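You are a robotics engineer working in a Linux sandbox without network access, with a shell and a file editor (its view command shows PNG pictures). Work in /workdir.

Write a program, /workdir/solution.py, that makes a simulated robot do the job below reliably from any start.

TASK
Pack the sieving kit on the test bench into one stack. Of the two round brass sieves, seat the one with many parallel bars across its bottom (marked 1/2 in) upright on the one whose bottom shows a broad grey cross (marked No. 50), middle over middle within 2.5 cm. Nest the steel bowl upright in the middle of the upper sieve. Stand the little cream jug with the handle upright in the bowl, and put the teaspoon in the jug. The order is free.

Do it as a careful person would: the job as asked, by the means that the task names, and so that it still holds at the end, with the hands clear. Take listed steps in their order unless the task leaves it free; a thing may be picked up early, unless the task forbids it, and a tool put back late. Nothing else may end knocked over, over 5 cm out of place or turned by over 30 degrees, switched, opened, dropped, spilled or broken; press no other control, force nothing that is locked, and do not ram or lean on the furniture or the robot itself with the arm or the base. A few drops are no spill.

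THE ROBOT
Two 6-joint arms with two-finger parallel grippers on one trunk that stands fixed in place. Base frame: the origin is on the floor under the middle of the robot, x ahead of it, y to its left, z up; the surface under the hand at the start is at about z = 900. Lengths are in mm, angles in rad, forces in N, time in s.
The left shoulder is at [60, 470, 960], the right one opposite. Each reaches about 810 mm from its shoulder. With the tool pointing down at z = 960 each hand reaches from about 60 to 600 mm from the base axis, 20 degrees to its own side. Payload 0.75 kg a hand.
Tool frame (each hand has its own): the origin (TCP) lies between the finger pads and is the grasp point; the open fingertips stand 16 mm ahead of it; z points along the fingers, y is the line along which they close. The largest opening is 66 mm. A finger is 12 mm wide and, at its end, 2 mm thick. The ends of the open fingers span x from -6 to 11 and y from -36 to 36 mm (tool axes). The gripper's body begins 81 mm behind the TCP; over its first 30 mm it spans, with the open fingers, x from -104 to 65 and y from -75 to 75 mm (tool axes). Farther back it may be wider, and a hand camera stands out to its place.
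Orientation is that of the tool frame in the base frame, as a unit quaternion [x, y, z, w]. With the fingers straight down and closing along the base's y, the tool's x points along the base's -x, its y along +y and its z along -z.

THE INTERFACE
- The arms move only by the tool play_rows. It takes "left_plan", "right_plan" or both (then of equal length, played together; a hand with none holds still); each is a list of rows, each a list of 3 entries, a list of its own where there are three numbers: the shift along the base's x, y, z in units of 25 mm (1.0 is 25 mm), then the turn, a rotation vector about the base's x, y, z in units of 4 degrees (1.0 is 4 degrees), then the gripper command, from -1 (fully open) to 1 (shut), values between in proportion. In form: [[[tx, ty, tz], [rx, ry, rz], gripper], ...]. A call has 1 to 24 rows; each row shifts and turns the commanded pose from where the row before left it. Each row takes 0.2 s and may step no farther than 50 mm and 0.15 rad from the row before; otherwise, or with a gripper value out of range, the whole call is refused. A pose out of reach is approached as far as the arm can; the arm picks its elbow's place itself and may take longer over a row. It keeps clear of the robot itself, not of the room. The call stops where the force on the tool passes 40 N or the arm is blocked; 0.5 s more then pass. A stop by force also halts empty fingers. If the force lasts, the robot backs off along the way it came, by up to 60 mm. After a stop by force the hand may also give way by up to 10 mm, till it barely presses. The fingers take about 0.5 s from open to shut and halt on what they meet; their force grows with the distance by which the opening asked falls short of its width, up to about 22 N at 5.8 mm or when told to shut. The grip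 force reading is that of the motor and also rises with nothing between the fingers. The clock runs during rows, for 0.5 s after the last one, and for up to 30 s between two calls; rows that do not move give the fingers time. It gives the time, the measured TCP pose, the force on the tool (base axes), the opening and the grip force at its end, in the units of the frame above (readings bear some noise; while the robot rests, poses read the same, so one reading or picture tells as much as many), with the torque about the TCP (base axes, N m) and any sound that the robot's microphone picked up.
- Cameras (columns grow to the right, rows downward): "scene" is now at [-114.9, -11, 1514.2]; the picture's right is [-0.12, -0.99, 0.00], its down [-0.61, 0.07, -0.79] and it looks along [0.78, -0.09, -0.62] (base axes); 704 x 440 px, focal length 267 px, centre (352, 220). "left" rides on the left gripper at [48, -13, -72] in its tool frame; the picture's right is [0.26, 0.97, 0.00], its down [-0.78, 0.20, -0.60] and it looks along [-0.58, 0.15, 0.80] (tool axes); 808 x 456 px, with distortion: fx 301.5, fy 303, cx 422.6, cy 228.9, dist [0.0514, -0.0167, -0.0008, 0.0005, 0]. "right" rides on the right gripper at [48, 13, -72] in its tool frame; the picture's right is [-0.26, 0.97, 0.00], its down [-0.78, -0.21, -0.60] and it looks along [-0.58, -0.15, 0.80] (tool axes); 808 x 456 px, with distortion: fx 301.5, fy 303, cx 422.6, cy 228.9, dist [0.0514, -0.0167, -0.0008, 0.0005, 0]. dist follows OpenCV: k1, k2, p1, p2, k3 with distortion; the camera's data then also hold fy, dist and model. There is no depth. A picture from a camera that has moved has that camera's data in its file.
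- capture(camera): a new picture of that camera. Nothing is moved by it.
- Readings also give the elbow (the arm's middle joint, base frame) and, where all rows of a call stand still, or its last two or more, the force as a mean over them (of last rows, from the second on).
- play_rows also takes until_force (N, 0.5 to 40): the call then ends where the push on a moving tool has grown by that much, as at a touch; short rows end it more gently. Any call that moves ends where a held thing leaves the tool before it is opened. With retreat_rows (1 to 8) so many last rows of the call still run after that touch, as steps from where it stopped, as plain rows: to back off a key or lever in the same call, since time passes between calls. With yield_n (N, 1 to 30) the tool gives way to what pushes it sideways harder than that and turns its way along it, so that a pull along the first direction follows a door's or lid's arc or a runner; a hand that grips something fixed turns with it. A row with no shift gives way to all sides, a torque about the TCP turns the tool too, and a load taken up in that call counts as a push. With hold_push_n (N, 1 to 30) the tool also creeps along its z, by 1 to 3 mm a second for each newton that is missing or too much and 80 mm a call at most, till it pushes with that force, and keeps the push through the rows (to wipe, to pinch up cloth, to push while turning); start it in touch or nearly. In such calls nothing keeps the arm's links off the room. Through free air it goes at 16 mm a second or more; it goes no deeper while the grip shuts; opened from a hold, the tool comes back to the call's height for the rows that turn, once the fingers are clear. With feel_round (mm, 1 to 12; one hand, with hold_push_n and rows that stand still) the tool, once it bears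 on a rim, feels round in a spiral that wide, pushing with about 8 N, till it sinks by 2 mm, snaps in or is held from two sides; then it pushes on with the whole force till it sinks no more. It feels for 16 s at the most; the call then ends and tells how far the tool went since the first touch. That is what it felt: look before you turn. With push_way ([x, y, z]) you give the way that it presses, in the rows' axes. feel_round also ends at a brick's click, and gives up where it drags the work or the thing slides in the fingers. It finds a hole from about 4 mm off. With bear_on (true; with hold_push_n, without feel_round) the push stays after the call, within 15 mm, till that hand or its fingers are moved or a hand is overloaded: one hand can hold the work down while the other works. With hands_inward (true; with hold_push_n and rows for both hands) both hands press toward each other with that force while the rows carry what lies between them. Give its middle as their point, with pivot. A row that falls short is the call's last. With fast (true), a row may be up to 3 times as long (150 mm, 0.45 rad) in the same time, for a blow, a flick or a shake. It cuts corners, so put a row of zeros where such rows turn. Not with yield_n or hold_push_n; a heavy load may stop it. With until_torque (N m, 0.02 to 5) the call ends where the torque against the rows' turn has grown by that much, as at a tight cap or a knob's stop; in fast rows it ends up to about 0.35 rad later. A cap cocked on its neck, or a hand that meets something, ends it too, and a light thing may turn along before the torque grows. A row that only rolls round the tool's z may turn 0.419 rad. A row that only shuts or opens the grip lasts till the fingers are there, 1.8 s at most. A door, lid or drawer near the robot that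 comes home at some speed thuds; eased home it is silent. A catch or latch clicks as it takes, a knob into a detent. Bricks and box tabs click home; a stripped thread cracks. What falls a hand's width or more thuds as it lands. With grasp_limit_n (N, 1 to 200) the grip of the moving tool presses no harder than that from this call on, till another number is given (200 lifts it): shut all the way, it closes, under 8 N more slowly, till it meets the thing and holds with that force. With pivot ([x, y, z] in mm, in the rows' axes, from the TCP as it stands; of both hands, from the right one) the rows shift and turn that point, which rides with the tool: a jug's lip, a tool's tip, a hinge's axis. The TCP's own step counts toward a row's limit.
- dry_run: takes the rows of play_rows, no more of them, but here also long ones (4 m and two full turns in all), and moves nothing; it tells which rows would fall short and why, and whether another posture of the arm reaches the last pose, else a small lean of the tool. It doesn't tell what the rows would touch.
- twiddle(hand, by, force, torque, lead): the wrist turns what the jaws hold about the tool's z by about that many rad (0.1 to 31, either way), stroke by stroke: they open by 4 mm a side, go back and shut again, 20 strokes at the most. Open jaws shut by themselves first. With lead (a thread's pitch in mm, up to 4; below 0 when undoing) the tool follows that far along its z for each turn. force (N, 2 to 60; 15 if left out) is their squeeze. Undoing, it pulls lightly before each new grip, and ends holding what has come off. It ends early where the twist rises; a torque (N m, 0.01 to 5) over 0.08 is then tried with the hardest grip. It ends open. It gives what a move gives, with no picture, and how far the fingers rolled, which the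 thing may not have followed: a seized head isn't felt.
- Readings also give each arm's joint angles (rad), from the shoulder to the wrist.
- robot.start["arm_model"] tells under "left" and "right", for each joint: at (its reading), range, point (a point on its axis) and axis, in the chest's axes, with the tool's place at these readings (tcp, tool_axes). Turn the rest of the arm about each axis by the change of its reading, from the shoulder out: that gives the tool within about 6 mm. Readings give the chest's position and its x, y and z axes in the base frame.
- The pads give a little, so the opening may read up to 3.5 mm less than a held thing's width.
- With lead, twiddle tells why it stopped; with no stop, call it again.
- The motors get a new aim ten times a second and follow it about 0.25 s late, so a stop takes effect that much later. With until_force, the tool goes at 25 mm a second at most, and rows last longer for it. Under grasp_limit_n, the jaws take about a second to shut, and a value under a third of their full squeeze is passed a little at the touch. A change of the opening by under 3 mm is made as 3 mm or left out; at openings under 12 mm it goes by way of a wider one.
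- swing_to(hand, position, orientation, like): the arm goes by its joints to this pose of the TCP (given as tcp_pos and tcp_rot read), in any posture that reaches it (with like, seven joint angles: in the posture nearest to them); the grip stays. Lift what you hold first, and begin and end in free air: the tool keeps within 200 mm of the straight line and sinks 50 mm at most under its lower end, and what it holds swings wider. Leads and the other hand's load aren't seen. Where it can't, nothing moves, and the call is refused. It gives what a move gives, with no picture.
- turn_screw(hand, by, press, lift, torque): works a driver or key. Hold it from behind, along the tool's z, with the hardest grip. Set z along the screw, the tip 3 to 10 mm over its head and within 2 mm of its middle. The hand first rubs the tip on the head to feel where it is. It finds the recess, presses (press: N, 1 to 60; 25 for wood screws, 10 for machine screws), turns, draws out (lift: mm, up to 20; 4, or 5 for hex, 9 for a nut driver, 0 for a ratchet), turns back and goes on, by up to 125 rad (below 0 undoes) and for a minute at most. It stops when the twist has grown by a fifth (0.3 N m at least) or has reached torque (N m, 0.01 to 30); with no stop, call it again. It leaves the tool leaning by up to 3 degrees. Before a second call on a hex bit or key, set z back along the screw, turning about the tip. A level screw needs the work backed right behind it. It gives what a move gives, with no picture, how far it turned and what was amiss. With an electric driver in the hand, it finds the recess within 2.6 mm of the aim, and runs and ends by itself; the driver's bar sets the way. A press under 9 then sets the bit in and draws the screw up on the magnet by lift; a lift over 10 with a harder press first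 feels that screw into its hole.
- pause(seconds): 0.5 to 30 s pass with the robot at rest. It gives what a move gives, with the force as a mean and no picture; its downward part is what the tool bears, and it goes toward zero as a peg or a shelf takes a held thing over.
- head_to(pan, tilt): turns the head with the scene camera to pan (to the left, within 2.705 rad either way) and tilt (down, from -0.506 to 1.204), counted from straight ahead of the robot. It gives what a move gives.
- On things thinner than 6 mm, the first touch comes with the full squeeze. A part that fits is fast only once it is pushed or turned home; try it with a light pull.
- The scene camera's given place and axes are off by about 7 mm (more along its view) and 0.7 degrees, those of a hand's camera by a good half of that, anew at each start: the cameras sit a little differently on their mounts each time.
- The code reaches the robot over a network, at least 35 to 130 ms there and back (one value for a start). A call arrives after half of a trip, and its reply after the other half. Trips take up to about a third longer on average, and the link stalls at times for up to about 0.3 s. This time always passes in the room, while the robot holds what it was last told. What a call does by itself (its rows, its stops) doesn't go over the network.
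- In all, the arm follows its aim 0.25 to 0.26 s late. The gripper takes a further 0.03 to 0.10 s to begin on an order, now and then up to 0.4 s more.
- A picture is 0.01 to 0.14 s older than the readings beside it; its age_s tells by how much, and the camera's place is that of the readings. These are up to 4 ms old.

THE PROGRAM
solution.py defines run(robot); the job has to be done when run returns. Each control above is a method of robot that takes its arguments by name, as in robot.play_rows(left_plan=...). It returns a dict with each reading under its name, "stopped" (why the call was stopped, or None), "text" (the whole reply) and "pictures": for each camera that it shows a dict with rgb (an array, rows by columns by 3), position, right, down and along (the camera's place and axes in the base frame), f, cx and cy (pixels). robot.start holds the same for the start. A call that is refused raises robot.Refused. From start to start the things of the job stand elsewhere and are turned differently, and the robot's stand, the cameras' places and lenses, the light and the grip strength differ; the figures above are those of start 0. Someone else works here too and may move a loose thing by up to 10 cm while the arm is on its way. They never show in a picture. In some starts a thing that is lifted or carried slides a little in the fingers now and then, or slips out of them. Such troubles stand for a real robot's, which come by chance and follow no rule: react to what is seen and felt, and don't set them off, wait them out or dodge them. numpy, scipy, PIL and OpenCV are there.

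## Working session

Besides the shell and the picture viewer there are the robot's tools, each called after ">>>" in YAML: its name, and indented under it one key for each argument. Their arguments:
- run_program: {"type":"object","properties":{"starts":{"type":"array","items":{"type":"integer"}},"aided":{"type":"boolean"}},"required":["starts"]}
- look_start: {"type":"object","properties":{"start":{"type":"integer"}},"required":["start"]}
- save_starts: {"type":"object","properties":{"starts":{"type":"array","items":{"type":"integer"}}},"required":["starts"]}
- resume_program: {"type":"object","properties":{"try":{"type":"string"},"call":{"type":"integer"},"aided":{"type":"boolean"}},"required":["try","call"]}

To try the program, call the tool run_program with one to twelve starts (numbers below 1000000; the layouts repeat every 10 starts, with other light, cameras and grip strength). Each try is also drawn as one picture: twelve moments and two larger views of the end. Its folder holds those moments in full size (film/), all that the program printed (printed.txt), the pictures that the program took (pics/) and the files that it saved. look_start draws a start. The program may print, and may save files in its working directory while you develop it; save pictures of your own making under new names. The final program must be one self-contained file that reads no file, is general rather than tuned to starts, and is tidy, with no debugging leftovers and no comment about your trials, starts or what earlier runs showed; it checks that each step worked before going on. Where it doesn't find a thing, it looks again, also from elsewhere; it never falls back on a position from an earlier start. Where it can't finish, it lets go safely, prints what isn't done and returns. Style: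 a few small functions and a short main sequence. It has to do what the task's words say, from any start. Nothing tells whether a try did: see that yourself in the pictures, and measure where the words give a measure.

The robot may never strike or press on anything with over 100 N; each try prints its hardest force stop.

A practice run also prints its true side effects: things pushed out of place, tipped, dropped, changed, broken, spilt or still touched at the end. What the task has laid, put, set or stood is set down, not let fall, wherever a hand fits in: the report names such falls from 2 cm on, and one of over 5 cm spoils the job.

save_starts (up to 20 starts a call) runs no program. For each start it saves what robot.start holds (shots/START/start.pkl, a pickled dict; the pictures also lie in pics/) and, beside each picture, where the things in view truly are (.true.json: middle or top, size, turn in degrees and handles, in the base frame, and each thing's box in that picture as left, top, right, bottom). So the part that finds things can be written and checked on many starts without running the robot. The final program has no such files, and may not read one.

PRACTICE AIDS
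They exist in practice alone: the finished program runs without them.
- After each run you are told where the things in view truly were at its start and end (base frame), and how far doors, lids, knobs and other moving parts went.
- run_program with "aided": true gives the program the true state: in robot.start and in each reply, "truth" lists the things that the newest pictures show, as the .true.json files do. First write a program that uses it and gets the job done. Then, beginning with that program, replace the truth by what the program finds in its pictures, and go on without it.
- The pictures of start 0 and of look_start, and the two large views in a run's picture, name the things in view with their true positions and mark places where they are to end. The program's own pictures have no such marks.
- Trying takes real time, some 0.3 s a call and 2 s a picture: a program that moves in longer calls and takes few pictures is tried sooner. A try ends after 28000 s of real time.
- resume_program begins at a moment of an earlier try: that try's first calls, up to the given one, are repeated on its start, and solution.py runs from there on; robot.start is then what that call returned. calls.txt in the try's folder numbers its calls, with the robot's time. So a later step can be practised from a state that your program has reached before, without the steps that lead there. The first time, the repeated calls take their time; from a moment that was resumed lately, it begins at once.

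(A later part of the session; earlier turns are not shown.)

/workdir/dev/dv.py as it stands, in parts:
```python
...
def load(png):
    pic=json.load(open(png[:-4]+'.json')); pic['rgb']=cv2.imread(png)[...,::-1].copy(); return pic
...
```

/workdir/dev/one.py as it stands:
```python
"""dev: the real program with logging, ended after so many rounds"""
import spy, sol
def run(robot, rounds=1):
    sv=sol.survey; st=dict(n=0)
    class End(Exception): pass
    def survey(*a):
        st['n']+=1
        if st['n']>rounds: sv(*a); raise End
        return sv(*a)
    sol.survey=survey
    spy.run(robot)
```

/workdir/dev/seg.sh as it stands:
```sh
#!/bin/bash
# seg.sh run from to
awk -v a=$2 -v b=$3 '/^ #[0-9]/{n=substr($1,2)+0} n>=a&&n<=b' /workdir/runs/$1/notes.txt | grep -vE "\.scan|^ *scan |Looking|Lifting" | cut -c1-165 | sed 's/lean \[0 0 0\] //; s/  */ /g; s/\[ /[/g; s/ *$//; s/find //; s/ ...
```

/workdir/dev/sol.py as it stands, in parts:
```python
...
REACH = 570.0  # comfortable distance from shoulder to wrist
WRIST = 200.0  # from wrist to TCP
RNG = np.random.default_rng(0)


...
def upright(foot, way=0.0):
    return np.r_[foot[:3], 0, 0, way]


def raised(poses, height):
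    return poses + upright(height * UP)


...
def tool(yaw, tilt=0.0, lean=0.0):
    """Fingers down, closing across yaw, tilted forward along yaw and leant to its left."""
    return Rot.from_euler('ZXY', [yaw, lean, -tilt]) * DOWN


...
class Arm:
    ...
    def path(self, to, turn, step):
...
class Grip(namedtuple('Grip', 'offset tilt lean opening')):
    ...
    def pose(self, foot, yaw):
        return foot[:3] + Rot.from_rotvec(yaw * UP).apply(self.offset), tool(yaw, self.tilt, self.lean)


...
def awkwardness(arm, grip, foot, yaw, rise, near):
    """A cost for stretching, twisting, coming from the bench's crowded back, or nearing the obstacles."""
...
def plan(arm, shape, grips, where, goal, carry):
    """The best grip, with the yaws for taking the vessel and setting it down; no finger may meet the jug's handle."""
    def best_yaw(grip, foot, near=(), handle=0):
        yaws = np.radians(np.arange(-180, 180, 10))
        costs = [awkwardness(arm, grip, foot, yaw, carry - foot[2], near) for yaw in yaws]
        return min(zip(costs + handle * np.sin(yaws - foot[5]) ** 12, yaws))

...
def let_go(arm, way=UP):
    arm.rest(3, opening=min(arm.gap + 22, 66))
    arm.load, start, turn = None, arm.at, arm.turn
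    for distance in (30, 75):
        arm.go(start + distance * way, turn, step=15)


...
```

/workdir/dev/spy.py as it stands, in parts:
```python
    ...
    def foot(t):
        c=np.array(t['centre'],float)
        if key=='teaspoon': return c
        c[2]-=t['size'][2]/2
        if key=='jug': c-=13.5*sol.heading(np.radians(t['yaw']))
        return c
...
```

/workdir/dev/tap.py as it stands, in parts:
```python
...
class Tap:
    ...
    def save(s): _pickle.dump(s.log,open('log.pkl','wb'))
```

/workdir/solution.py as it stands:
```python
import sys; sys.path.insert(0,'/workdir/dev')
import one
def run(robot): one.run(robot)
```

>>> resume_program:
  try: "060_start208"
  call: 53
  aided: true

```text
start 208: the program ran to its end; ended at 83 s after 6 calls; force stops 0; side effects: none; picture: runs/061_start208/film.png
truly, at the start (base frame, mm): test sieve middle [422.0, 214.0, 926.0], turned -94.0 degrees; test sieve middle [395.0, -25.0, 926.0], turned -95.0 degrees; weighing bowl middle [389.0, -426.0, 930.0], turned -84.0 degrees; creamer jug middle [412.0, -250.0, 937.0], turned 0.0 degrees; teaspoon middle [410.0, -165.0, 907.0], turned 0.0 degrees; pan of damp stone middle [410.0, 440.0, 952.0], turned -87.0 degrees; pan of damp stone middle [410.0, 440.0, 917.0], turned -90.0 degrees; tin of asphalt binder middle [410.0, 610.0, 927.0], turned 0.0 degrees; sample cup middle [560.0, 440.0, 955.0], turned 0.0 degrees; sample oven door middle [495.0, 773.0, 1137.0], turned to 0.0 degrees (shut 0.0, open 110.0); sample oven power switch middle [506.0, 665.0, 957.0], turned to -12.0 degrees (shut -12.0, open 12.0); asphalt core middle [410.0, 720.0, 931.0], turned 0.0 degrees; bench balance tare key middle [549.0, -455.0, 938.0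], slid to -0.0 (shut 0.0, open 3.0); gauge plunger middle [655.0, -100.0, 1093.0], slid to -0.0 (shut 0.0, open 75.0)
truly, at the end (base frame, mm): test sieve middle [422.0, 214.0, 926.0], turned -94.0 degrees; test sieve middle [395.0, -25.0, 926.0], turned -95.0 degrees; weighing bowl middle [389.0, -426.0, 930.0], turned -84.0 degrees; creamer jug middle [412.0, -250.0, 937.0], turned 0.0 degrees; teaspoon middle [413.0, -241.0, 962.0], turned -137.0 degrees; pan of damp stone middle [410.0, 440.0, 952.0], turned -87.0 degrees; pan of damp stone middle [410.0, 440.0, 917.0], turned -90.0 degrees; tin of asphalt binder middle [410.0, 610.0, 927.0], turned 0.0 degrees; asphalt core middle [410.0, 720.0, 931.0], turned 0.0 degrees; sample cup middle [560.0, 440.0, 955.0], turned 0.0 degrees; sample oven power switch middle [506.0, 665.0, 957.0], turned to -12.0 degrees (shut -12.0, open 12.0); bench balance tare key middle [549.0, -455.0, 938.0], slid to -0.0 (shut 0.0, open 3.0); sample oven door middle [495.0, 773.0, 1137.0], turned to 0.0 degrees (shut 0.0, open 110.0)
truly, parts that move: sample oven door turns from 0 (shut) to 110 (open) degrees: 0 at the start, 0 to 0 on the way, 0 at the end; sample oven power switch turns from -12 (shut) to 12 (open) degrees: -12 at the start, -12 to -12 on the way, -12 at the end; bench balance tare key slides from 0 (shut) to 3 (open) mm: -0 at the start, -0 to -0 on the way, -0 at the end; gauge plunger slides from 0 (shut) to 75 (open) mm: -0 at the start, -0 to -0 on the way, -0 at the end; hot plate dial turns from 0 (shut) to 140 (open) degrees: 0 at the start, 0 to 0 on the way, 0 at the end; bags drawer slides from 0 (shut) to 368 (open) mm: 0 at the start, 0 to 0 on the way, 0 at the end
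one.run.<locals>.End
```

```bash
cd /workdir; sed -i 's/one.run(robot)/one.run(robot,2)/' solution.py; cat solution.py
```

```text
import sys; sys.path.insert(0,'/workdir/dev')
import one
def run(robot): one.run(robot,2)
```

>>> resume_program:
  try: "060_start208"
  call: 53
  aided: true

```text
start 208: the program ran to its end; ended at 136 s after 41 calls; force stops 0; side effects: none; picture: runs/062_start208/film.png
truly, at the start (base frame, mm): test sieve middle [422.0, 214.0, 926.0], turned -94.0 degrees; test sieve middle [395.0, -25.0, 926.0], turned -95.0 degrees; weighing bowl middle [389.0, -426.0, 930.0], turned -84.0 degrees; creamer jug middle [412.0, -250.0, 937.0], turned 0.0 degrees; teaspoon middle [410.0, -165.0, 907.0], turned 0.0 degrees; pan of damp stone middle [410.0, 440.0, 952.0], turned -87.0 degrees; pan of damp stone middle [410.0, 440.0, 917.0], turned -90.0 degrees; tin of asphalt binder middle [410.0, 610.0, 927.0], turned 0.0 degrees; sample cup middle [560.0, 440.0, 955.0], turned 0.0 degrees; sample oven door middle [495.0, 773.0, 1137.0], turned to 0.0 degrees (shut 0.0, open 110.0); sample oven power switch middle [506.0, 665.0, 957.0], turned to -12.0 degrees (shut -12.0, open 12.0); asphalt core middle [410.0, 720.0, 931.0], turned 0.0 degrees; bench balance tare key middle [549.0, -455.0, 938.0], slid to -0.0 (shut 0.0, open 3.0); gauge plunger middle [655.0, -100.0, 1093.0], slid to -0.0 (shut 0.0, open 75.0)
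truly, at the end (base frame, mm): test sieve middle [396.0, -26.0, 978.0], turned -101.0 degrees; test sieve middle [395.0, -25.0, 926.0], turned -95.0 degrees; weighing bowl middle [389.0, -426.0, 930.0], turned -84.0 degrees; creamer jug middle [412.0, -250.0, 937.0], turned 0.0 degrees; teaspoon middle [413.0, -241.0, 962.0], turned -137.0 degrees; pan of damp stone middle [410.0, 440.0, 952.0], turned -87.0 degrees; pan of damp stone middle [410.0, 440.0, 917.0], turned -90.0 degrees; tin of asphalt binder middle [410.0, 610.0, 927.0], turned 0.0 degrees; bench balance tare key middle [549.0, -455.0, 938.0], slid to -0.0 (shut 0.0, open 3.0); asphalt core middle [410.0, 720.0, 931.0], turned 0.0 degrees; sample cup middle [560.0, 440.0, 955.0], turned 0.0 degrees; sample oven power switch middle [506.0, 665.0, 957.0], turned to -12.0 degrees (shut -12.0, open 12.0); sample oven door middle [495.0, 773.0, 1137.0], turned to 0.0 degrees (shut 0.0, open 110.0)
truly, parts that move: sample oven door turns from 0 (shut) to 110 (open) degrees: 0 at the start, 0 to 0 on the way, 0 at the end; sample oven power switch turns from -12 (shut) to 12 (open) degrees: -12 at the start, -12 to -12 on the way, -12 at the end; bench balance tare key slides from 0 (shut) to 3 (open) mm: -0 at the start, -0 to -0 on the way, -0 at the end; gauge plunger slides from 0 (shut) to 75 (open) mm: -0 at the start, -0 to -0 on the way, -0 at the end; hot plate dial turns from 0 (shut) to 140 (open) degrees: 0 at the start, 0 to 0 on the way, 0 at the end; bags drawer slides from 0 (shut) to 368 (open) mm: 0 at the start, 0 to 0 on the way, 0 at the end
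one.run.<locals>.End
```

```bash
cd /workdir; bash dev/seg.sh 062_start208 0 200 | head -90
```

```text
== survey []
 scan_spoon [(360, 384, 270), (307, -473, 85), (307, -364, 275)]
== survey []
== stack [left, right, 1/2 in sieve, No. 50 sieve]
 #5 r d [-21 218 -44] at [227 -255 1130] F [-1 0 7] gap 66.0
 [s6] No. 50 sieve q0.74 [393 -29 900] d[2 0 0] ERR [-2 -4 0] true [395 -25 900] tilt 0 yaw -95.0
 [r7] No. 50 sieve q0.71 [392 -33 883] d[-2 -3 -17] lean [-3 -1 0] ERR [-3 -8 -17] true [395 -25 900] tilt 0 yaw -95.0
 shift [6. -9. 8.] skew [2.9 1.1 0. ]
 plan ((0, -99, 30), array([0., -80., -100.]))
 #8 l d [145 -168 -54] at [392 306 1112] F [-13 6 -8] gap 66.0
 #9 l d [6 -5 -50] at [400 299 1065] F [2 -1 7] gap 66.0
 [s10] 1/2 in sieve q0.72 [419 209 900] d[0 1 0] ERR [-3 -5 0] true [422 214 900] tilt 0 yaw -94.0
 [l11] 1/2 in sieve q0.64 [424 209 906] d[5 1 6] lean [0 2 0] ERR [2 -5 6] true [422 214 900] tilt 0 yaw -94.0
 shift [-4. -10. 1.] skew [0. -1.9 0. ]
 #12 l d [-92 -101 -38] at [312 194 1020] F [8 -10 6] gap 66.0
 [l13] 1/2 in sieve q0.39 [421 216 902] d[2 8 2] lean [1 0 0] ERR [-1 2 2] true [422 214 900] tilt 0 yaw -94.0
 shift [-6. -17. -0.] skew [-0.6 -2.1 0. ]
 #14 l d [8 13 -46] at [318 208 975] F [7 -10 4] gap 39.9
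 #15 l d [5 -1 -16] at [321 208 967] F [0 -2 6] gap 39.9
 #16 l d [5 0 -24] at [325 208 943] F [0 -3 7] gap 39.9
 #17 l d [2 0 -13] at [328 208 929] F [-2 1 5] gap 39.9
 #18 l d [0 0 0] at [329 208 928] F [1 0 7] gap 2.6
 #19 l d [0 0 90] at [328 207 997] F [1 -1 -13] gap 2.6
 #20 l d [1 1 21] at [328 208 1019] F [2 -1 -14] gap 2.6
 #21 l d [-25 -203 0] at [304 7 1029] F [-12 23 -14] gap 2.6
 [s22, r23] No. 50 sieve q0.56 [393 -29 900] d[0 1 0] ERR [-2 -4 0] true [395 -25 900] tilt 0 yaw -95.0
 [s22, r23] 1/2 in sieve q0.36 [395 -2 1015] d[1 25 12] lean [-3 -9 -20] ERR [0 -2 1] true [395 0 1014] tilt 8 yaw -101.0
 #24 l d [1 -27 -14] at [305 -20 1018] F [-7 10 -6] gap 2.6
 #25 l d [0 0 -8] at [304 -20 1008] F [1 -1 0] gap 2.6
 [s26, r27] No. 50 sieve q0.53 [393 -29 900] d[0 -1 0] ERR [-2 -4 0] true [395 -25 900] tilt 0 yaw -95.0
 [s26, r27] 1/2 in sieve q0.33 [394 -30 976] d[2 -1 -3] lean [1 1 -20] ERR [-3 -1 0] true [397 -29 976] tilt 2 yaw -101.0
 #28 l d [-1 1 -11] at [304 -20 981] F [14 -26 5] gap 2.6
 #29 l PUSH 3.4s [0 0 0] at [304 -20 981] F [16 -30 12] gap 2.6
 [s30, r31] No. 50 sieve q0.50 [394 -29 900] d[1 0 0] ERR [-1 -4 0] true [395 -25 900] tilt 0 yaw -95.0
 [s30, r31] 1/2 in sieve q0.35 [394 -28 951] d[0 0 1] lean [0 0 -20] ERR [-2 -2 -1] true [396 -26 952] tilt 0 yaw -101.0
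== let_go [left]
 #32 l d [0 0 0] at [304 -20 980] F [8 -17 7] gap 24.8
 #33 l d [0 0 30] at [305 -20 1027] F [-3 7 0] gap 24.8
 #34 l d [-1 0 28] at [304 -19 1026] F [-2 5 1] gap 24.8
== survey []
 #35 l d [0 0 64] at [304 -18 1028] F [-2 4 1] gap 24.8
 #36 l d [-54 488 133] at [251 467 1162] F [3 0 -8] gap 65.3
 #37 r d [22 -217 33] at [247 -468 1159] F [-7 0 -11] gap 66.0
Traceback (most recent call last):
 File "/workdir/dev/spy.py", line 78, in run
 File "/workdir/dev/sol.py", line 854, in run
 File "/workdir/dev/spy.py", line 58, in g
 File "/workdir/dev/one.py", line 8, in survey
one.run.<locals>.End
```

```bash
cd /workdir; cp dev/sol.py solution.py; cat > dev/t50.py <<'E'
import pickle,glob,numpy as np
from scipy.spatial.transform import Rotation as Rot
rows=[]
for f in sorted(glob.glob('/workdir/runs/*/log.pkl')):
    try: L=pickle.load(open(f,'rb'))
    except Exception as e: continue
    best={}
    for n,(k,kw,r) in enumerate(L):
        if k!='play_rows': continue
        for h in('left','right'):
            if h+'_plan' not in kw: continue
            sh=np.array([60,470 if h=='left' else -470,960.])
            w=np.array(r[h+'_tcp_pos'])-Rot.from_quat(r[h+'_tcp_rot']).apply([0,0,200])
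            d=np.linalg.norm(w-sh); g=r[h+'_finger_gap']; shut=kw[h+'_plan'][-1][2]>0.9
            key=h[0]+('-free' if not shut else '-jug' if g>45 else '-thin')
            F=np.array(r[h+'_contact_force']); rad=F@(w-sh)/d
            rows.append((d,rad,r[h+'_joint angles'][3]))
            if d>best.get(key,(0,))[0]: best[key]=(int(d),n,int(rad))
    run=f.split('/')[-2]
    if int(run[:3])>=22 and len(L)>100 or run[:3]=='062': print(run,best)
rows=np.array(rows)
for a in range(540,640,10):
    m=(rows[:,0]>=a)&(rows[:,0]<a+10)
    if m.any(): print(a,m.sum(),'rad force p50/p95/max',np.percentile(np.abs(rows[m,1]),[50,95,100]).round(),'elbow',np.percentile(rows[m,2],[0,50,100]).round(2))
E
python3 dev/t50.py; sed -n 1,60p dev/regress.py
```

```text
"""re-run all logged finds; print those that come out differently"""
import sys,numpy as np
sys.path.insert(0,'/workdir/dev'); import dv,sol
sh={s.name:s for s in(sol.CROSS,sol.BARS,sol.BOWL,sol.JUG)}
for d in sys.argv[1:]:
    for f in dv.finds(d):
        if f['kind']!='find' or f['shape'] not in sh or f['q']<0.2 or f['k']['reach']>100 or not f['truth']: continue
        V=[dv.view(d,v) for v in f['views']]; s=sh[f['shape']]; 
        p=sol.find(V,s,f['guess'],**dict(f['k'],least=-1)); t=f['truth'][0]
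        if np.linalg.norm((p-f['pose'])[:3])>3 or np.abs(p-f['pose'])[3:5].max()>0.025:
            print(d[5:8]+d[-1],*[v.cam[0]+str(v.n) for v in V],s.name[:4],'err',(p[:3]-t).round(),np.degrees(p[3:5]).round(),[round(float(s.match(v,p[None],2)[0]),2) for v in V],'was',(f['pose'][:3]-t).round(),np.degrees(f['pose'][3:5]).round(),round(f['q'],2),f['truth'][1]['tilt'])Traceback (most recent call last):
  File "/workdir/dev/t50.py", line 8, in <module>
    for n,(k,kw,r) in enumerate(L):
          ^^^^^^^^
ValueError: not enough values to unpack (expected 3, got 2)
```

```bash
cd /workdir; sed -i 's/    best={}/    best={}\n    if len(L[0])!=3 or len(L[-1])!=3: continue/' dev/t50.py; python3 dev/t50.py 2>&1 | cut -c1-200 | tail -50
```

```text
022_start42 {'l-free': (446, 70, -12), 'r-free': (537, 60, -9), 'r-jug': (347, 17, 0), 'r-thin': (430, 18, -1)}
024_start44 {'l-free': (604, 118, -4), 'r-free': (605, 32, -13), 'r-thin': (582, 63, -32), 'l-thin': (578, 107, -31), 'r-jug': (567, 185, -31)}
024_start48 {'l-free': (605, 109, -10), 'r-free': (553, 142, -21), 'r-thin': (580, 129, -28), 'l-thin': (592, 99, -4), 'r-jug': (556, 162, -24)}
025_start50 {'l-free': (598, 87, -33), 'r-free': (568, 15, -14), 'r-thin': (553, 108, -24), 'l-thin': (568, 73, -28), 'r-jug': (553, 141, -24)}
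025_start51 {'l-free': (597, 86, -30), 'r-free': (571, 15, -23), 'r-thin': (551, 106, -24), 'l-thin': (558, 72, -29), 'r-jug': (551, 139, -26)}
025_start52 {'l-free': (605, 88, -8), 'r-free': (561, 15, -2), 'r-thin': (561, 108, -27), 'l-thin': (580, 78, -26), 'r-jug': (566, 142, -28)}
025_start53 {'l-free': (605, 85, -8), 'r-free': (579, 15, -4), 'r-thin': (577, 106, -29), 'l-thin': (581, 75, 12), 'r-jug': (573, 139, -17)}
025_start54 {'l-free': (604, 82, -18), 'r-free': (567, 18, -29), 'r-thin': (586, 28, -33), 'l-thin': (579, 71, -31), 'r-jug': (560, 137, -29)}
025_start58 {'l-free': (605, 85, -13), 'r-free': (557, 117, -23), 'r-thin': (574, 104, -27), 'l-thin': (589, 75, 4), 'r-jug': (545, 266, -23)}
026_start58 {'l-free': (449, 126, -13), 'r-free': (606, 253, -4), 'r-thin': (472, 18, 0)}
029_start55 {'l-free': (604, 83, -17), 'r-free': (571, 153, -27), 'r-thin': (566, 28, -4), 'l-thin': (580, 73, 6), 'r-jug': (564, 138, -28)}
029_start57 {'l-free': (589, 107, -29), 'r-free': (605, 38, -7), 'r-thin': (572, 52, -19), 'l-thin': (560, 93, -29), 'r-jug': (554, 163, -22)}
029_start58 {'l-free': (605, 85, -5), 'r-free': (560, 119, -22), 'r-thin': (566, 106, -25), 'l-thin': (593, 75, -36), 'r-jug': (548, 141, -23)}
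029_start59 {'l-free': (604, 89, -19), 'r-free': (563, 15, 29), 'r-thin': (565, 110, -29), 'l-thin': (582, 79, 0), 'r-jug': (585, 146, -35)}
029_start60 {'l-free': (575, 86, -27), 'r-free': (579, 15, 14), 'r-thin': (571, 108, -27), 'l-thin': (571, 73, -18), 'r-jug': (578, 142, -30)}
029_start62 {'l-free': (597, 89, -27), 'r-free': (571, 159, -27), 'r-thin': (547, 110, -25), 'l-thin': (564, 79, -28), 'r-jug': (564, 144, -27)}
051_start202 {'l-free': (445, 103, -12), 'r-free': (599, 138, -30), 'r-jug': (559, 162, -26), 'r-thin': (510, 25, -2)}
052_start202 {'l-free': (606, 161, 0), 'r-free': (486, 21, -16), 'r-jug': (582, 45, -33), 'l-thin': (605, 166, 1)}
053_start202 {'l-free': (447, 49, -13), 'r-free': (525, 132, -12), 'r-jug': (594, 45, -34)}
054_start202 {'l-free': (444, 25, -13), 'r-free': (589, 28, -28), 'r-jug': (546, 20, -22), 'r-thin': (540, 24, -9)}
055_start202 {'l-free': (605, 173, -11), 'r-free': (606, 224, 1), 'r-jug': (505, 68, -21), 'r-thin': (517, 25, -18)}
056_start202 {'l-free': (606, 143, 0), 'r-free': (598, 29, -31), 'r-jug': (511, 50, -21), 'r-thin': (558, 25, -4)}
057_start202 {'l-free': (444, 37, -12), 'r-free': (596, 82, -33), 'r-jug': (565, 134, -17), 'r-thin': (402, 36, 1)}
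058_start202 {'l-free': (444, 101, -13), 'r-free': (541, 52, -23), 'r-jug': (516, 87, -21), 'r-thin': (410, 20, 0)}
062_start208 {'r-free': (437, 37, -13), 'l-free': (605, 35, -3), 'l-thin': (605, 25, 1)}
540 193 rad force p50/p95/max [19. 26. 28.] elbow [1.06 1.1  1.14]
550 194 rad force p50/p95/max [22. 29. 31.] elbow [0.98 1.02 1.06]
560 204 rad force p50/p95/max [23. 30. 31.] elbow [0.89 0.94 0.98]
570 162 rad force p50/p95/max [27. 31. 34.] elbow [0.78 0.84 0.89]
580 105 rad force p50/p95/max [29. 34. 36.] elbow [0.65 0.74 0.78]
590 63 rad force p50/p95/max [29. 36. 37.] elbow [0.48 0.57 0.65]
600 268 rad force p50/p95/max [ 8. 26. 37.] elbow [0.2  0.26 0.48]
```

```bash
cd /workdir; cat > dev/t51.py <<'E'
import sys,glob,json,numpy as np
sys.path.insert(0,'/workdir/dev'); import sol
from types import SimpleNamespace as N
aw=sol.awkwardness
for s in range(10):
    f=sorted(glob.glob('/workdir/shots/%d/pics/*scene*.true.json'%s))[0]
    T=json.load(open(f)); T=T if isinstance(T,list) else T['things']
    sv=sorted([t for t in T if 'sieve' in t['name']],key=lambda t:-t['centre'][1])
    g=lambda k:[t for t in T if k in t['name']][0]
    ft=lambda t:sol.upright(np.r_[t['centre'][:2],900.],np.radians(t['yaw']))
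    where={sol.BARS:ft(sv[0]),sol.CROSS:ft(sv[1]),sol.BOWL:ft(g('weighing bowl')),sol.JUG:ft(g('jug'))}
    arm=N(shoulder=np.array([60,470,960.]),shift=np.zeros(3))
    out=[]
    for least in(0,85,110):
        sol.awkwardness=lambda arm,grip,foot,yaw,rise,near:aw(arm,grip,foot,yaw,max(rise,least),near)
        goal=sol.raised(where[sol.CROSS],52)
        grip,take,put=sol.plan(arm,sol.BARS,sol.GRIPS[sol.BARS],where,goal,990)
        at,turn=grip.pose(goal,put)
        d=[int(np.linalg.norm(at+h*sol.UP-t.apply([0,0,200])-arm.shoulder)) for h,t in((38,turn),(38,sol.tool(put,grip.tilt)),(75,sol.tool(put,grip.tilt)))]
        out.append('%4d t%2d take%4d put%4d %s'%(grip.offset[1],round(np.degrees(grip.tilt)),round(np.degrees(take)),round(np.degrees(put)),d))
    print(s,where[sol.CROSS][:2],' | '.join(out))
E
python3 dev/t51.py; grep -h -A6 "== stack.*1/2 in sieve', 'No" runs/02[4-9]*/notes.txt | grep plan | cut -c1-80 | sort | uniq -c
```

```text
0 [450.  13.]  -99 t 0 take -80 put-100 [567, 588, 605] |  -99 t 0 take -80 put-120 [542, 571, 588] |  -99 t15 take -80 put-100 [531, 553, 571]
1 [430.  30.]  -99 t 0 take -80 put -90 [562, 578, 596] |  -99 t 0 take -80 put-100 [545, 566, 584] |  -99 t 0 take -80 put-110 [530, 556, 574]
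2 [442. -18.]  -99 t 0 take -80 put-120 [561, 589, 606] |  -99 t15 take -80 put-110 [542, 567, 585] |  -99 t30 take -80 put -80 [528, 539, 556]
3 [401.  28.]  -99 t 0 take -80 put -90 [552, 567, 584] |  -99 t 0 take -80 put-100 [534, 554, 572] |  -99 t 0 take -80 put-110 [519, 543, 562]
4 [496.  23.]  -99 t 0 take -70 put-110 [569, 596, 613] |  -99 t15 take -70 put-110 [544, 571, 589] |  -99 t30 take -70 put -80 [525, 539, 556]
5 [423. -19.]  -99 t 0 take -80 put-110 [565, 589, 606] |  -99 t 0 take -80 put-130 [545, 575, 592] |  -99 t15 take -80 put-110 [533, 558, 576]
6 [421. -28.]  -99 t 0 take -80 put-110 [571, 595, 612] |  -99 t15 take -80 put-100 [548, 568, 585] |  -99 t30 take -80 put -80 [527, 537, 554]
7 [484.  40.]  -99 t 0 take -80 put-100 [563, 587, 604] |  -99 t 0 take -80 put-120 [541, 571, 589] |  -99 t15 take -80 put-100 [530, 554, 572]
8 [395. -25.]  -99 t 0 take -80 put-110 [558, 582, 599] |  -99 t 0 take -80 put-120 [546, 572, 590] |  -99 t15 take -80 put-110 [525, 549, 567]
9 [492. -19.]  -99 t15 take -80 put-110 [570, 597, 613] |  -99 t30 take -80 put -90 [544, 562, 578] |  -99 t42 take -80 put -80 [517, 529, 545]
      2     plan ((0, -99, 30), array([   0.,  -70., -110.]))
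      3     plan ((0, -99, 30), array([   0.,  -80., -100.]))
      4     plan ((0, -99, 30), array([   0.,  -80., -110.]))
      3     plan ((0, -99, 30), array([   0.,  -80., -120.]))
      1     plan ((0, -99, 30), array([  0., -80., -80.]))
      1     plan ((0, -99, 30), array([  0., -80., -90.]))
      1     plan ((0, -99, 30), array([  15.,  -80., -110.]))
```

```bash
cd /workdir; sed -i 's/for least in(0,85,110)/for least in(75,)/' dev/t51.py; python3 dev/t51.py; python3 - <<'E'
p='/workdir/dev/sol.py'; s=open(p).read()
s=s.replace("WRIST = 200.0  # from wrist to TCP\n","WRIST = 200.0  # from wrist to TCP\nRETREAT = 75.0  # how far a hand draws back after letting go\n")
s=s.replace("awkwardness(arm, grip, foot, yaw, carry - foot[2], near)","awkwardness(arm, grip, foot, yaw, max(carry - foot[2], RETREAT), near)")
s=s.replace("for distance in (30, 75):","for distance in (30, RETREAT):")
open(p,'w').write(s)
E
diff dev/sol_v9.py dev/sol.py; cp dev/sol.py solution.py
```

```text
0 [450.  13.]  -99 t 0 take -80 put-110 [553, 578, 596]
1 [430.  30.]  -99 t 0 take -80 put-100 [545, 566, 584]
2 [442. -18.]  -99 t15 take -80 put-100 [550, 571, 588]
3 [401.  28.]  -99 t 0 take -80 put -90 [552, 567, 584]
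4 [496.  23.]  -99 t15 take -70 put-100 [548, 573, 590]
5 [423. -19.]  -99 t 0 take -80 put-120 [553, 581, 598]
6 [421. -28.]  -99 t 0 take -80 put-130 [550, 581, 598]
7 [484.  40.]  -99 t 0 take -80 put-110 [550, 577, 595]
8 [395. -25.]  -99 t 0 take -80 put-120 [546, 572, 590]
9 [492. -19.]  -99 t30 take -80 put -90 [544, 562, 578]
20a21
> RETREAT = 75.0  # how far a hand draws back after letting go
645c646
<         costs = [awkwardness(arm, grip, foot, yaw, carry - foot[2], near) for yaw in yaws]
---
>         costs = [awkwardness(arm, grip, foot, yaw, max(carry - foot[2], RETREAT), near) for yaw in yaws]
724c725
<     for distance in (30, 75):
---
>     for distance in (30, RETREAT):
```

>>> run_program:
  starts: [210,213,214,216,218,219]

```text
start 210: the program ran to its end; ended at 223 s after 159 calls; force stops 0; side effects: none; picture: runs/063_start210/film.png
truly, at the start (base frame, mm): test sieve middle [447.0, 255.0, 926.0], turned 179.0 degrees; test sieve middle [450.0, 13.0, 926.0], turned 0.0 degrees; weighing bowl middle [445.0, -297.0, 930.0], turned 0.0 degrees; creamer jug middle [412.0, -200.0, 937.0], turned 0.0 degrees; teaspoon middle [410.0, -115.0, 907.0], turned 0.0 degrees; pan of damp stone middle [410.0, 490.0, 952.0], turned -87.0 degrees; pan of damp stone middle [410.0, 490.0, 917.0], turned -90.0 degrees; tin of asphalt binder middle [410.0, 660.0, 927.0], turned 0.0 degrees; sample cup middle [560.0, 490.0, 955.0], turned 0.0 degrees; sample oven power switch middle [506.0, 715.0, 957.0], turned to -12.0 degrees (shut -12.0, open 12.0); asphalt core middle [410.0, 770.0, 931.0], turned 0.0 degrees; bench balance tare key middle [549.0, -405.0, 938.0], slid to -0.0 (shut 0.0, open 3.0); sample oven door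 middle [495.0, 823.0, 1137.0], turned to 0.0 degrees (shut 0.0, open 110.0); gauge plunger middle [655.0, -50.0, 1093.0], slid to -0.0 (shut 0.0, open 75.0); hot plate dial middle [584.0, 235.0, 939.0], turned to 0.0 degrees (shut 0.0, open 140.0)
truly, at the end (base frame, mm): test sieve middle [447.0, 17.0, 978.0], turned 132.0 degrees; test sieve middle [450.0, 13.0, 926.0], turned 0.0 degrees; weighing bowl middle [449.0, 12.0, 986.0], turned 3.0 degrees; creamer jug middle [459.0, 12.0, 997.0], turned 18.0 degrees; teaspoon middle [455.0, 21.0, 1022.0], turned -122.0 degrees; pan of damp stone middle [410.0, 490.0, 952.0], turned -87.0 degrees; pan of damp stone middle [410.0, 490.0, 917.0], turned -90.0 degrees; tin of asphalt binder middle [410.0, 660.0, 927.0], turned 0.0 degrees; sample cup middle [560.0, 490.0, 955.0], turned 0.0 degrees; bench balance tare key middle [549.0, -405.0, 938.0], slid to -0.0 (shut 0.0, open 3.0); sample oven door middle [495.0, 823.0, 1137.0], turned to 0.0 degrees (shut 0.0, open 110.0)
truly, parts that move: sample oven power switch turns from -12 (shut) to 12 (open) degrees: -12 at the start, -12 to -12 on the way, -12 at the end; bench balance tare key slides from 0 (shut) to 3 (open) mm: -0 at the start, -0 to -0 on the way, -0 at the end; sample oven door turns from 0 (shut) to 110 (open) degrees: 0 at the start, 0 to 0 on the way, 0 at the end; gauge plunger slides from 0 (shut) to 75 (open) mm: -0 at the start, -0 to -0 on the way, -0 at the end; hot plate dial turns from 0 (shut) to 140 (open) degrees: 0 at the start, 0 to 0 on the way, 0 at the end; bags drawer slides from 0 (shut) to 368 (open) mm: 0 at the start, 0 to 0 on the way, 0 at the end

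start 213: the program ran to its end; ended at 303 s after 217 calls; force stops 0; side effects: none; picture: runs/063_start213/film.png
truly, at the start (base frame, mm): test sieve middle [451.0, 265.0, 926.0], turned -89.0 degrees; test sieve middle [401.0, 28.0, 926.0], turned 98.0 degrees; weighing bowl middle [445.0, -297.0, 930.0], turned 0.0 degrees; creamer jug middle [412.0, -200.0, 937.0], turned 0.0 degrees; teaspoon middle [427.0, -114.0, 907.0], turned -2.0 degrees; pan of damp stone middle [410.0, 490.0, 952.0], turned -87.0 degrees; pan of damp stone middle [410.0, 490.0, 917.0], turned -90.0 degrees; tin of asphalt binder middle [410.0, 660.0, 927.0], turned 0.0 degrees; sample cup middle [560.0, 490.0, 955.0], turned 0.0 degrees; sample oven power switch middle [506.0, 715.0, 957.0], turned to -12.0 degrees (shut -12.0, open 12.0); asphalt core middle [410.0, 770.0, 931.0], turned 0.0 degrees; sample oven door middle [495.0, 823.0, 1137.0], turned to 0.0 degrees (shut 0.0, open 110.0); gauge plunger middle [655.0, -50.0, 1093.0], slid to -0.0 (shut 0.0, open 75.0); hot plate dial middle [584.0, 235.0, 939.0], turned to 0.0 degrees (shut 0.0, open 140.0)
truly, at the end (base frame, mm): test sieve middle [395.0, 22.0, 978.0], turned -89.0 degrees; test sieve middle [401.0, 28.0, 926.0], turned 97.0 degrees; weighing bowl middle [395.0, 24.0, 986.0], turned 43.0 degrees; creamer jug middle [403.0, 31.0, 997.0], turned 28.0 degrees; teaspoon middle [391.0, 41.0, 1022.0], turned -70.0 degrees; pan of damp stone middle [410.0, 490.0, 952.0], turned -87.0 degrees; pan of damp stone middle [410.0, 490.0, 917.0], turned -90.0 degrees; tin of asphalt binder middle [410.0, 660.0, 927.0], turned 0.0 degrees; sample cup middle [560.0, 490.0, 955.0], turned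 0.0 degrees; bench balance tare key middle [549.0, -405.0, 938.0], slid to -0.0 (shut 0.0, open 3.0); asphalt core middle [410.0, 770.0, 931.0], turned 0.0 degrees; sample oven door middle [495.0, 823.0, 1137.0], turned to 0.0 degrees (shut 0.0, open 110.0)
truly, parts that move: sample oven power switch turns from -12 (shut) to 12 (open) degrees: -12 at the start, -12 to -12 on the way, -12 at the end; sample oven door turns from 0 (shut) to 110 (open) degrees: 0 at the start, 0 to 0 on the way, 0 at the end; gauge plunger slides from 0 (shut) to 75 (open) mm: -0 at the start, -0 to -0 on the way, -0 at the end; hot plate dial turns from 0 (shut) to 140 (open) degrees: 0 at the start, 0 to 0 on the way, 0 at the end; bench balance tare key slides from 0 (shut) to 3 (open) mm: -0 at the start, -0 to -0 on the way, -0 at the end; bags drawer slides from 0 (shut) to 368 (open) mm: 0 at the start, 0 to 0 on the way, 0 at the end; discs drawer slides from 0 (shut) to 368 (open) mm: 0 at the start, 0 to 0 on the way, 0 at the end
Looking again: stopped in row 8 (right hand): the held thing left the tool; the commanded pose is now the measured one
Looking again: the teaspoon is not to be seen

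start 214: the program ran to its end; ended at 307 s after 224 calls; force stops 0; side effects: none; picture: runs/063_start214/film.png
truly, at the start (base frame, mm): test sieve middle [530.0, 260.0, 926.0], turned 0.0 degrees; test sieve middle [496.0, 23.0, 926.0], turned -87.0 degrees; weighing bowl middle [545.0, -297.0, 930.0], turned 0.0 degrees; creamer jug middle [512.0, -200.0, 937.0], turned 0.0 degrees; teaspoon middle [469.0, -138.0, 907.0], turned 180.0 degrees; pan of damp stone middle [510.0, 490.0, 952.0], turned -87.0 degrees; pan of damp stone middle [510.0, 490.0, 917.0], turned -90.0 degrees; tin of asphalt binder middle [510.0, 660.0, 927.0], turned 0.0 degrees; sample cup middle [660.0, 490.0, 955.0], turned 0.0 degrees; asphalt core middle [510.0, 770.0, 931.0], turned 0.0 degrees; sample oven power switch middle [606.0, 715.0, 957.0], turned to -12.0 degrees (shut -12.0, open 12.0)
truly, at the end (base frame, mm): test sieve middle [495.0, 26.0, 978.0], turned -28.0 degrees; test sieve middle [496.0, 23.0, 926.0], turned -87.0 degrees; weighing bowl middle [498.0, 27.0, 986.0], turned 25.0 degrees; creamer jug middle [501.0, 35.0, 997.0], turned 20.0 degrees; teaspoon middle [498.0, 43.0, 1022.0], turned -124.0 degrees; pan of damp stone middle [510.0, 490.0, 952.0], turned -87.0 degrees; pan of damp stone middle [510.0, 490.0, 917.0], turned -90.0 degrees; tin of asphalt binder middle [510.0, 660.0, 927.0], turned 0.0 degrees
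truly, parts that move: sample oven power switch turns from -12 (shut) to 12 (open) degrees: -12 at the start, -12 to -12 on the way, -12 at the end; hot plate dial turns from 0 (shut) to 140 (open) degrees: 0 at the start, 0 to 0 on the way, 0 at the end; gauge plunger slides from 0 (shut) to 75 (open) mm: -0 at the start, -0 to -0 on the way, -0 at the end; bench balance tare key slides from 0 (shut) to 3 (open) mm: -0 at the start, -0 to -0 on the way, -0 at the end; bags drawer slides from 0 (shut) to 368 (open) mm: 0 at the start, 0 to 0 on the way, 0 at the end; discs drawer slides from 0 (shut) to 368 (open) mm: 0 at the start, 0 to 0 on the way, 0 at the end
Looking again: the fingers missed the teaspoon
Looking again: the fingers missed the teaspoon

start 216: the program ran to its end; ended at 213 s after 160 calls; force stops 0; side effects: none; picture: runs/063_start216/film.png
truly, at the start (base frame, mm): test sieve middle [430.0, 210.0, 926.0], turned 0.0 degrees; test sieve middle [421.0, -28.0, 926.0], turned 178.0 degrees; weighing bowl middle [399.0, -454.0, 930.0], turned 146.0 degrees; creamer jug middle [412.0, -250.0, 937.0], turned 0.0 degrees; teaspoon middle [438.0, -176.0, 907.0], turned 1.0 degrees; pan of damp stone middle [410.0, 440.0, 952.0], turned -87.0 degrees; pan of damp stone middle [410.0, 440.0, 917.0], turned -90.0 degrees; tin of asphalt binder middle [410.0, 610.0, 927.0], turned 0.0 degrees; sample cup middle [560.0, 440.0, 955.0], turned 0.0 degrees; sample oven power switch middle [506.0, 665.0, 957.0], turned to -12.0 degrees (shut -12.0, open 12.0); asphalt core middle [410.0, 720.0, 931.0], turned 0.0 degrees; sample oven door middle [495.0, 773.0, 1137.0], turned to 0.0 degrees (shut 0.0, open 110.0); gauge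 plunger middle [655.0, -100.0, 1093.0], slid to -0.0 (shut 0.0, open 75.0); bench balance tare key middle [549.0, -455.0, 938.0], slid to -0.0 (shut 0.0, open 3.0)
truly, at the end (base frame, mm): test sieve middle [418.0, -31.0, 978.0], turned -36.0 degrees; test sieve middle [421.0, -28.0, 926.0], turned 178.0 degrees; weighing bowl middle [416.0, -26.0, 986.0], turned -166.0 degrees; creamer jug middle [422.0, -20.0, 997.0], turned 23.0 degrees; teaspoon middle [419.0, -12.0, 1022.0], turned -108.0 degrees; pan of damp stone middle [410.0, 440.0, 952.0], turned -87.0 degrees; pan of damp stone middle [410.0, 440.0, 917.0], turned -90.0 degrees; tin of asphalt binder middle [410.0, 610.0, 927.0], turned 0.0 degrees; bench balance tare key middle [549.0, -455.0, 938.0], slid to -0.0 (shut 0.0, open 3.0); sample cup middle [560.0, 440.0, 955.0], turned 0.0 degrees; sample oven power switch middle [506.0, 665.0, 957.0], turned to -12.0 degrees (shut -12.0, open 12.0); sample oven door middle [495.0, 773.0, 1137.0], turned to 0.0 degrees (shut 0.0, open 110.0)
truly, parts that move: sample oven power switch turns from -12 (shut) to 12 (open) degrees: -12 at the start, -12 to -12 on the way, -12 at the end; sample oven door turns from 0 (shut) to 110 (open) degrees: 0 at the start, 0 to 0 on the way, 0 at the end; gauge plunger slides from 0 (shut) to 75 (open) mm: -0 at the start, -0 to -0 on the way, -0 at the end; bench balance tare key slides from 0 (shut) to 3 (open) mm: -0 at the start, -0 to -0 on the way, -0 at the end; hot plate dial turns from 0 (shut) to 140 (open) degrees: 0 at the start, 0 to 0 on the way, 0 at the end; bags drawer slides from 0 (shut) to 368 (open) mm: 0 at the start, 0 to 0 on the way, 0 at the end; discs drawer slides from 0 (shut) to 368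 (open) mm: 0 at the start, 0 to 0 on the way, 0 at the end

start 218: the program ran to its end; ended at 235 s after 169 calls; force stops 0; side effects: none; picture: runs/063_start218/film.png
truly, at the start (base frame, mm): test sieve middle [422.0, 214.0, 926.0], turned -94.0 degrees; test sieve middle [395.0, -25.0, 926.0], turned -95.0 degrees; weighing bowl middle [389.0, -426.0, 930.0], turned -84.0 degrees; creamer jug middle [412.0, -250.0, 937.0], turned 0.0 degrees; teaspoon middle [410.0, -165.0, 907.0], turned 0.0 degrees; pan of damp stone middle [410.0, 440.0, 952.0], turned -87.0 degrees; pan of damp stone middle [410.0, 440.0, 917.0], turned -90.0 degrees; tin of asphalt binder middle [410.0, 610.0, 927.0], turned 0.0 degrees; sample cup middle [560.0, 440.0, 955.0], turned 0.0 degrees; sample oven power switch middle [506.0, 665.0, 957.0], turned to -12.0 degrees (shut -12.0, open 12.0); asphalt core middle [410.0, 720.0, 931.0], turned 0.0 degrees; sample oven door middle [495.0, 773.0, 1137.0], turned to 0.0 degrees (shut 0.0, open 110.0); gauge plunger middle [655.0, -100.0, 1093.0], slid to -0.0 (shut 0.0, open 75.0); bench balance tare key middle [549.0, -455.0, 938.0], slid to -0.0 (shut 0.0, open 3.0)
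truly, at the end (base frame, mm): test sieve middle [393.0, -28.0, 978.0], turned -110.0 degrees; test sieve middle [395.0, -25.0, 926.0], turned -95.0 degrees; weighing bowl middle [388.0, -25.0, 986.0], turned -49.0 degrees; creamer jug middle [398.0, -20.0, 997.0], turned 20.0 degrees; teaspoon middle [534.0, -219.0, 907.0], turned 158.0 degrees; pan of damp stone middle [410.0, 440.0, 952.0], turned -87.0 degrees; pan of damp stone middle [410.0, 440.0, 917.0], turned -90.0 degrees; tin of asphalt binder middle [410.0, 610.0, 927.0], turned 0.0 degrees; bench balance tare key middle [549.0, -455.0, 938.0], slid to -0.0 (shut 0.0, open 3.0); asphalt core middle [410.0, 720.0, 931.0], turned 0.0 degrees; sample cup middle [560.0, 440.0, 955.0], turned 0.0 degrees; sample oven power switch middle [506.0, 665.0, 957.0], turned to -12.0 degrees (shut -12.0, open 12.0); sample oven door middle [495.0, 773.0, 1137.0], turned to 0.0 degrees (shut 0.0, open 110.0)
truly, parts that move: sample oven power switch turns from -12 (shut) to 12 (open) degrees: -12 at the start, -12 to -12 on the way, -12 at the end; sample oven door turns from 0 (shut) to 110 (open) degrees: 0 at the start, 0 to 0 on the way, 0 at the end; gauge plunger slides from 0 (shut) to 75 (open) mm: -0 at the start, -0 to -0 on the way, -0 at the end; bench balance tare key slides from 0 (shut) to 3 (open) mm: -0 at the start, -0 to -0 on the way, -0 at the end; hot plate dial turns from 0 (shut) to 140 (open) degrees: 0 at the start, 0 to 0 on the way, 0 at the end; bags drawer slides from 0 (shut) to 368 (open) mm: 0 at the start, 0 to 0 on the way, 0 at the end
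Lifting again: the teaspoon is not to be seen

start 219: the program ran to its end; ended at 214 s after 158 calls; force stops 0; side effects: none; picture: runs/063_start219/film.png
truly, at the start (base frame, mm): test sieve middle [515.0, 219.0, 926.0], turned -3.0 degrees; test sieve middle [492.0, -19.0, 926.0], turned -82.0 degrees; weighing bowl middle [458.0, -425.0, 930.0], turned 93.0 degrees; creamer jug middle [462.0, -250.0, 937.0], turned 0.0 degrees; teaspoon middle [460.0, -165.0, 907.0], turned 0.0 degrees; pan of damp stone middle [460.0, 440.0, 952.0], turned -87.0 degrees; pan of damp stone middle [460.0, 440.0, 917.0], turned -90.0 degrees; tin of asphalt binder middle [460.0, 610.0, 927.0], turned 0.0 degrees; asphalt core middle [460.0, 720.0, 931.0], turned 0.0 degrees; sample cup middle [610.0, 440.0, 955.0], turned 0.0 degrees; sample oven power switch middle [556.0, 665.0, 957.0], turned to -12.0 degrees (shut -12.0, open 12.0); sample oven door middle [545.0, 773.0, 1137.0], turned to 0.0 degrees (shut 0.0, open 110.0); gauge plunger middle [705.0, -100.0, 1093.0], slid to -0.0 (shut 0.0, open 75.0)
truly, at the end (base frame, mm): test sieve middle [489.0, -19.0, 978.0], turned -37.0 degrees; test sieve middle [492.0, -19.0, 926.0], turned -82.0 degrees; weighing bowl middle [489.0, -19.0, 986.0], turned 115.0 degrees; creamer jug middle [495.0, -14.0, 997.0], turned 19.0 degrees; teaspoon middle [492.0, -5.0, 1022.0], turned -120.0 degrees; pan of damp stone middle [460.0, 440.0, 952.0], turned -87.0 degrees; pan of damp stone middle [460.0, 440.0, 917.0], turned -90.0 degrees; tin of asphalt binder middle [460.0, 610.0, 927.0], turned 0.0 degrees; asphalt core middle [460.0, 720.0, 931.0], turned 0.0 degrees; sample oven power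 switch middle [556.0, 665.0, 957.0], turned to -12.0 degrees (shut -12.0, open 12.0); bench balance tare key middle [599.0, -455.0, 938.0], slid to -0.0 (shut 0.0, open 3.0); sample cup middle [610.0, 440.0, 955.0], turned 0.0 degrees; sample oven door middle [545.0, 773.0, 1137.0], turned to 0.0 degrees (shut 0.0, open 110.0)
truly, parts that move: sample oven power switch turns from -12 (shut) to 12 (open) degrees: -12 at the start, -12 to -12 on the way, -12 at the end; sample oven door turns from 0 (shut) to 110 (open) degrees: 0 at the start, 0 to 0 on the way, 0 at the end; gauge plunger slides from 0 (shut) to 75 (open) mm: -0 at the start, -0 to -0 on the way, -0 at the end; bench balance tare key slides from 0 (shut) to 3 (open) mm: -0 at the start, -0 to -0 on the way, -0 at the end; hot plate dial turns from 0 (shut) to 140 (open) degrees: 0 at the start, 0 to 0 on the way, 0 at the end; bags drawer slides from 0 (shut) to 368 (open) mm: 0 at the start, 0 to 0 on the way, 0 at the end
```

```bash
cd /workdir; cat > /tmp/mont.py <<'E'
import sys,glob
from PIL import Image, ImageDraw
run,a,b=sys.argv[1],int(sys.argv[2]),int(sys.argv[3]); cams=sys.argv[4] if len(sys.argv)>4 else 'slr'
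crop=eval(sys.argv[5]) if len(sys.argv)>5 else (290,100,500,250)
fs=[f for f in sorted(glob.glob('/workdir/runs/%s/pics/*.png'%run)) if a<=int(f.split('/')[-1][:3])<=b and f.split('/')[-1][4] in cams]
W,H=400,270; C=4
im=Image.new('RGB',(C*W,H*((len(fs)+C-1)//C)))
for k,f in enumerate(fs):
    t=Image.open(f)
    t=t.crop(crop) if 'scene' in f else t.crop((130,20,680,390))
    t=t.resize((W,H),Image.BICUBIC); ImageDraw.Draw(t).text((4,4),f.split('/')[-1],fill='yellow'); im.paste(t,((k%C)*W,(k//C)*H))
im.save('/tmp/m.png'); print([f.split('/')[-1][:5] for f in fs])
E
python3 /tmp/mont.py 063_start218 14 85; cut -c1-60 runs/063_start218/calls.txt | sed -n 20,66p | tr '\n' ';'
```

```text
['015_s', '016_r', '020_r', '025_r', '040_s', '041_l', '044_s', '045_l', '048_s', '049_l', '052_s', '053_l', '060_s', '061_l', '068_s', '069_l', '073_s', '075_s', '076_r', '079_s', '080_l', '083_l']
20 32.8 s play_rows;21 32.9 s capture;22 34.3 s play_rows;23 35.1 s play_rows;24 38.5 s play_rows;25 39.3 s play_rows;26 42.8 s play_rows;27 44.4 s play_rows;28 46.8 s play_rows;29 48.0 s play_rows;30 53.6 s play_rows;31 54.8 s play_rows;32 55.6 s play_rows;33 55.8 s capture;34 55.9 s capture;35 58.6 s play_rows;36 59.5 s play_rows;37 59.6 s capture;38 60.1 s capture;39 61.7 s play_rows;40 62.5 s play_rows;41 62.6 s capture;42 62.8 s capture;43 64.9 s play_rows;44 65.7 s play_rows;45 65.8 s capture;46 65.9 s capture;47 68.0 s play_rows;48 68.8 s play_rows;49 69.8 s play_rows;50 71.0 s play_rows;51 72.2 s play_rows;52 72.3 s capture;53 72.5 s capture;54 74.8 s play_rows;55 75.8 s play_rows;56 77.2 s play_rows;57 78.2 s play_rows;58 82.1 s play_rows;59 82.2 s capture;60 82.3 s capture;61 86.4 s play_rows;62 87.5 s head_to;63 87.6 s capture;64 91.0 s play_rows;65 91.1 s capture;66 91.5 s capture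;
```

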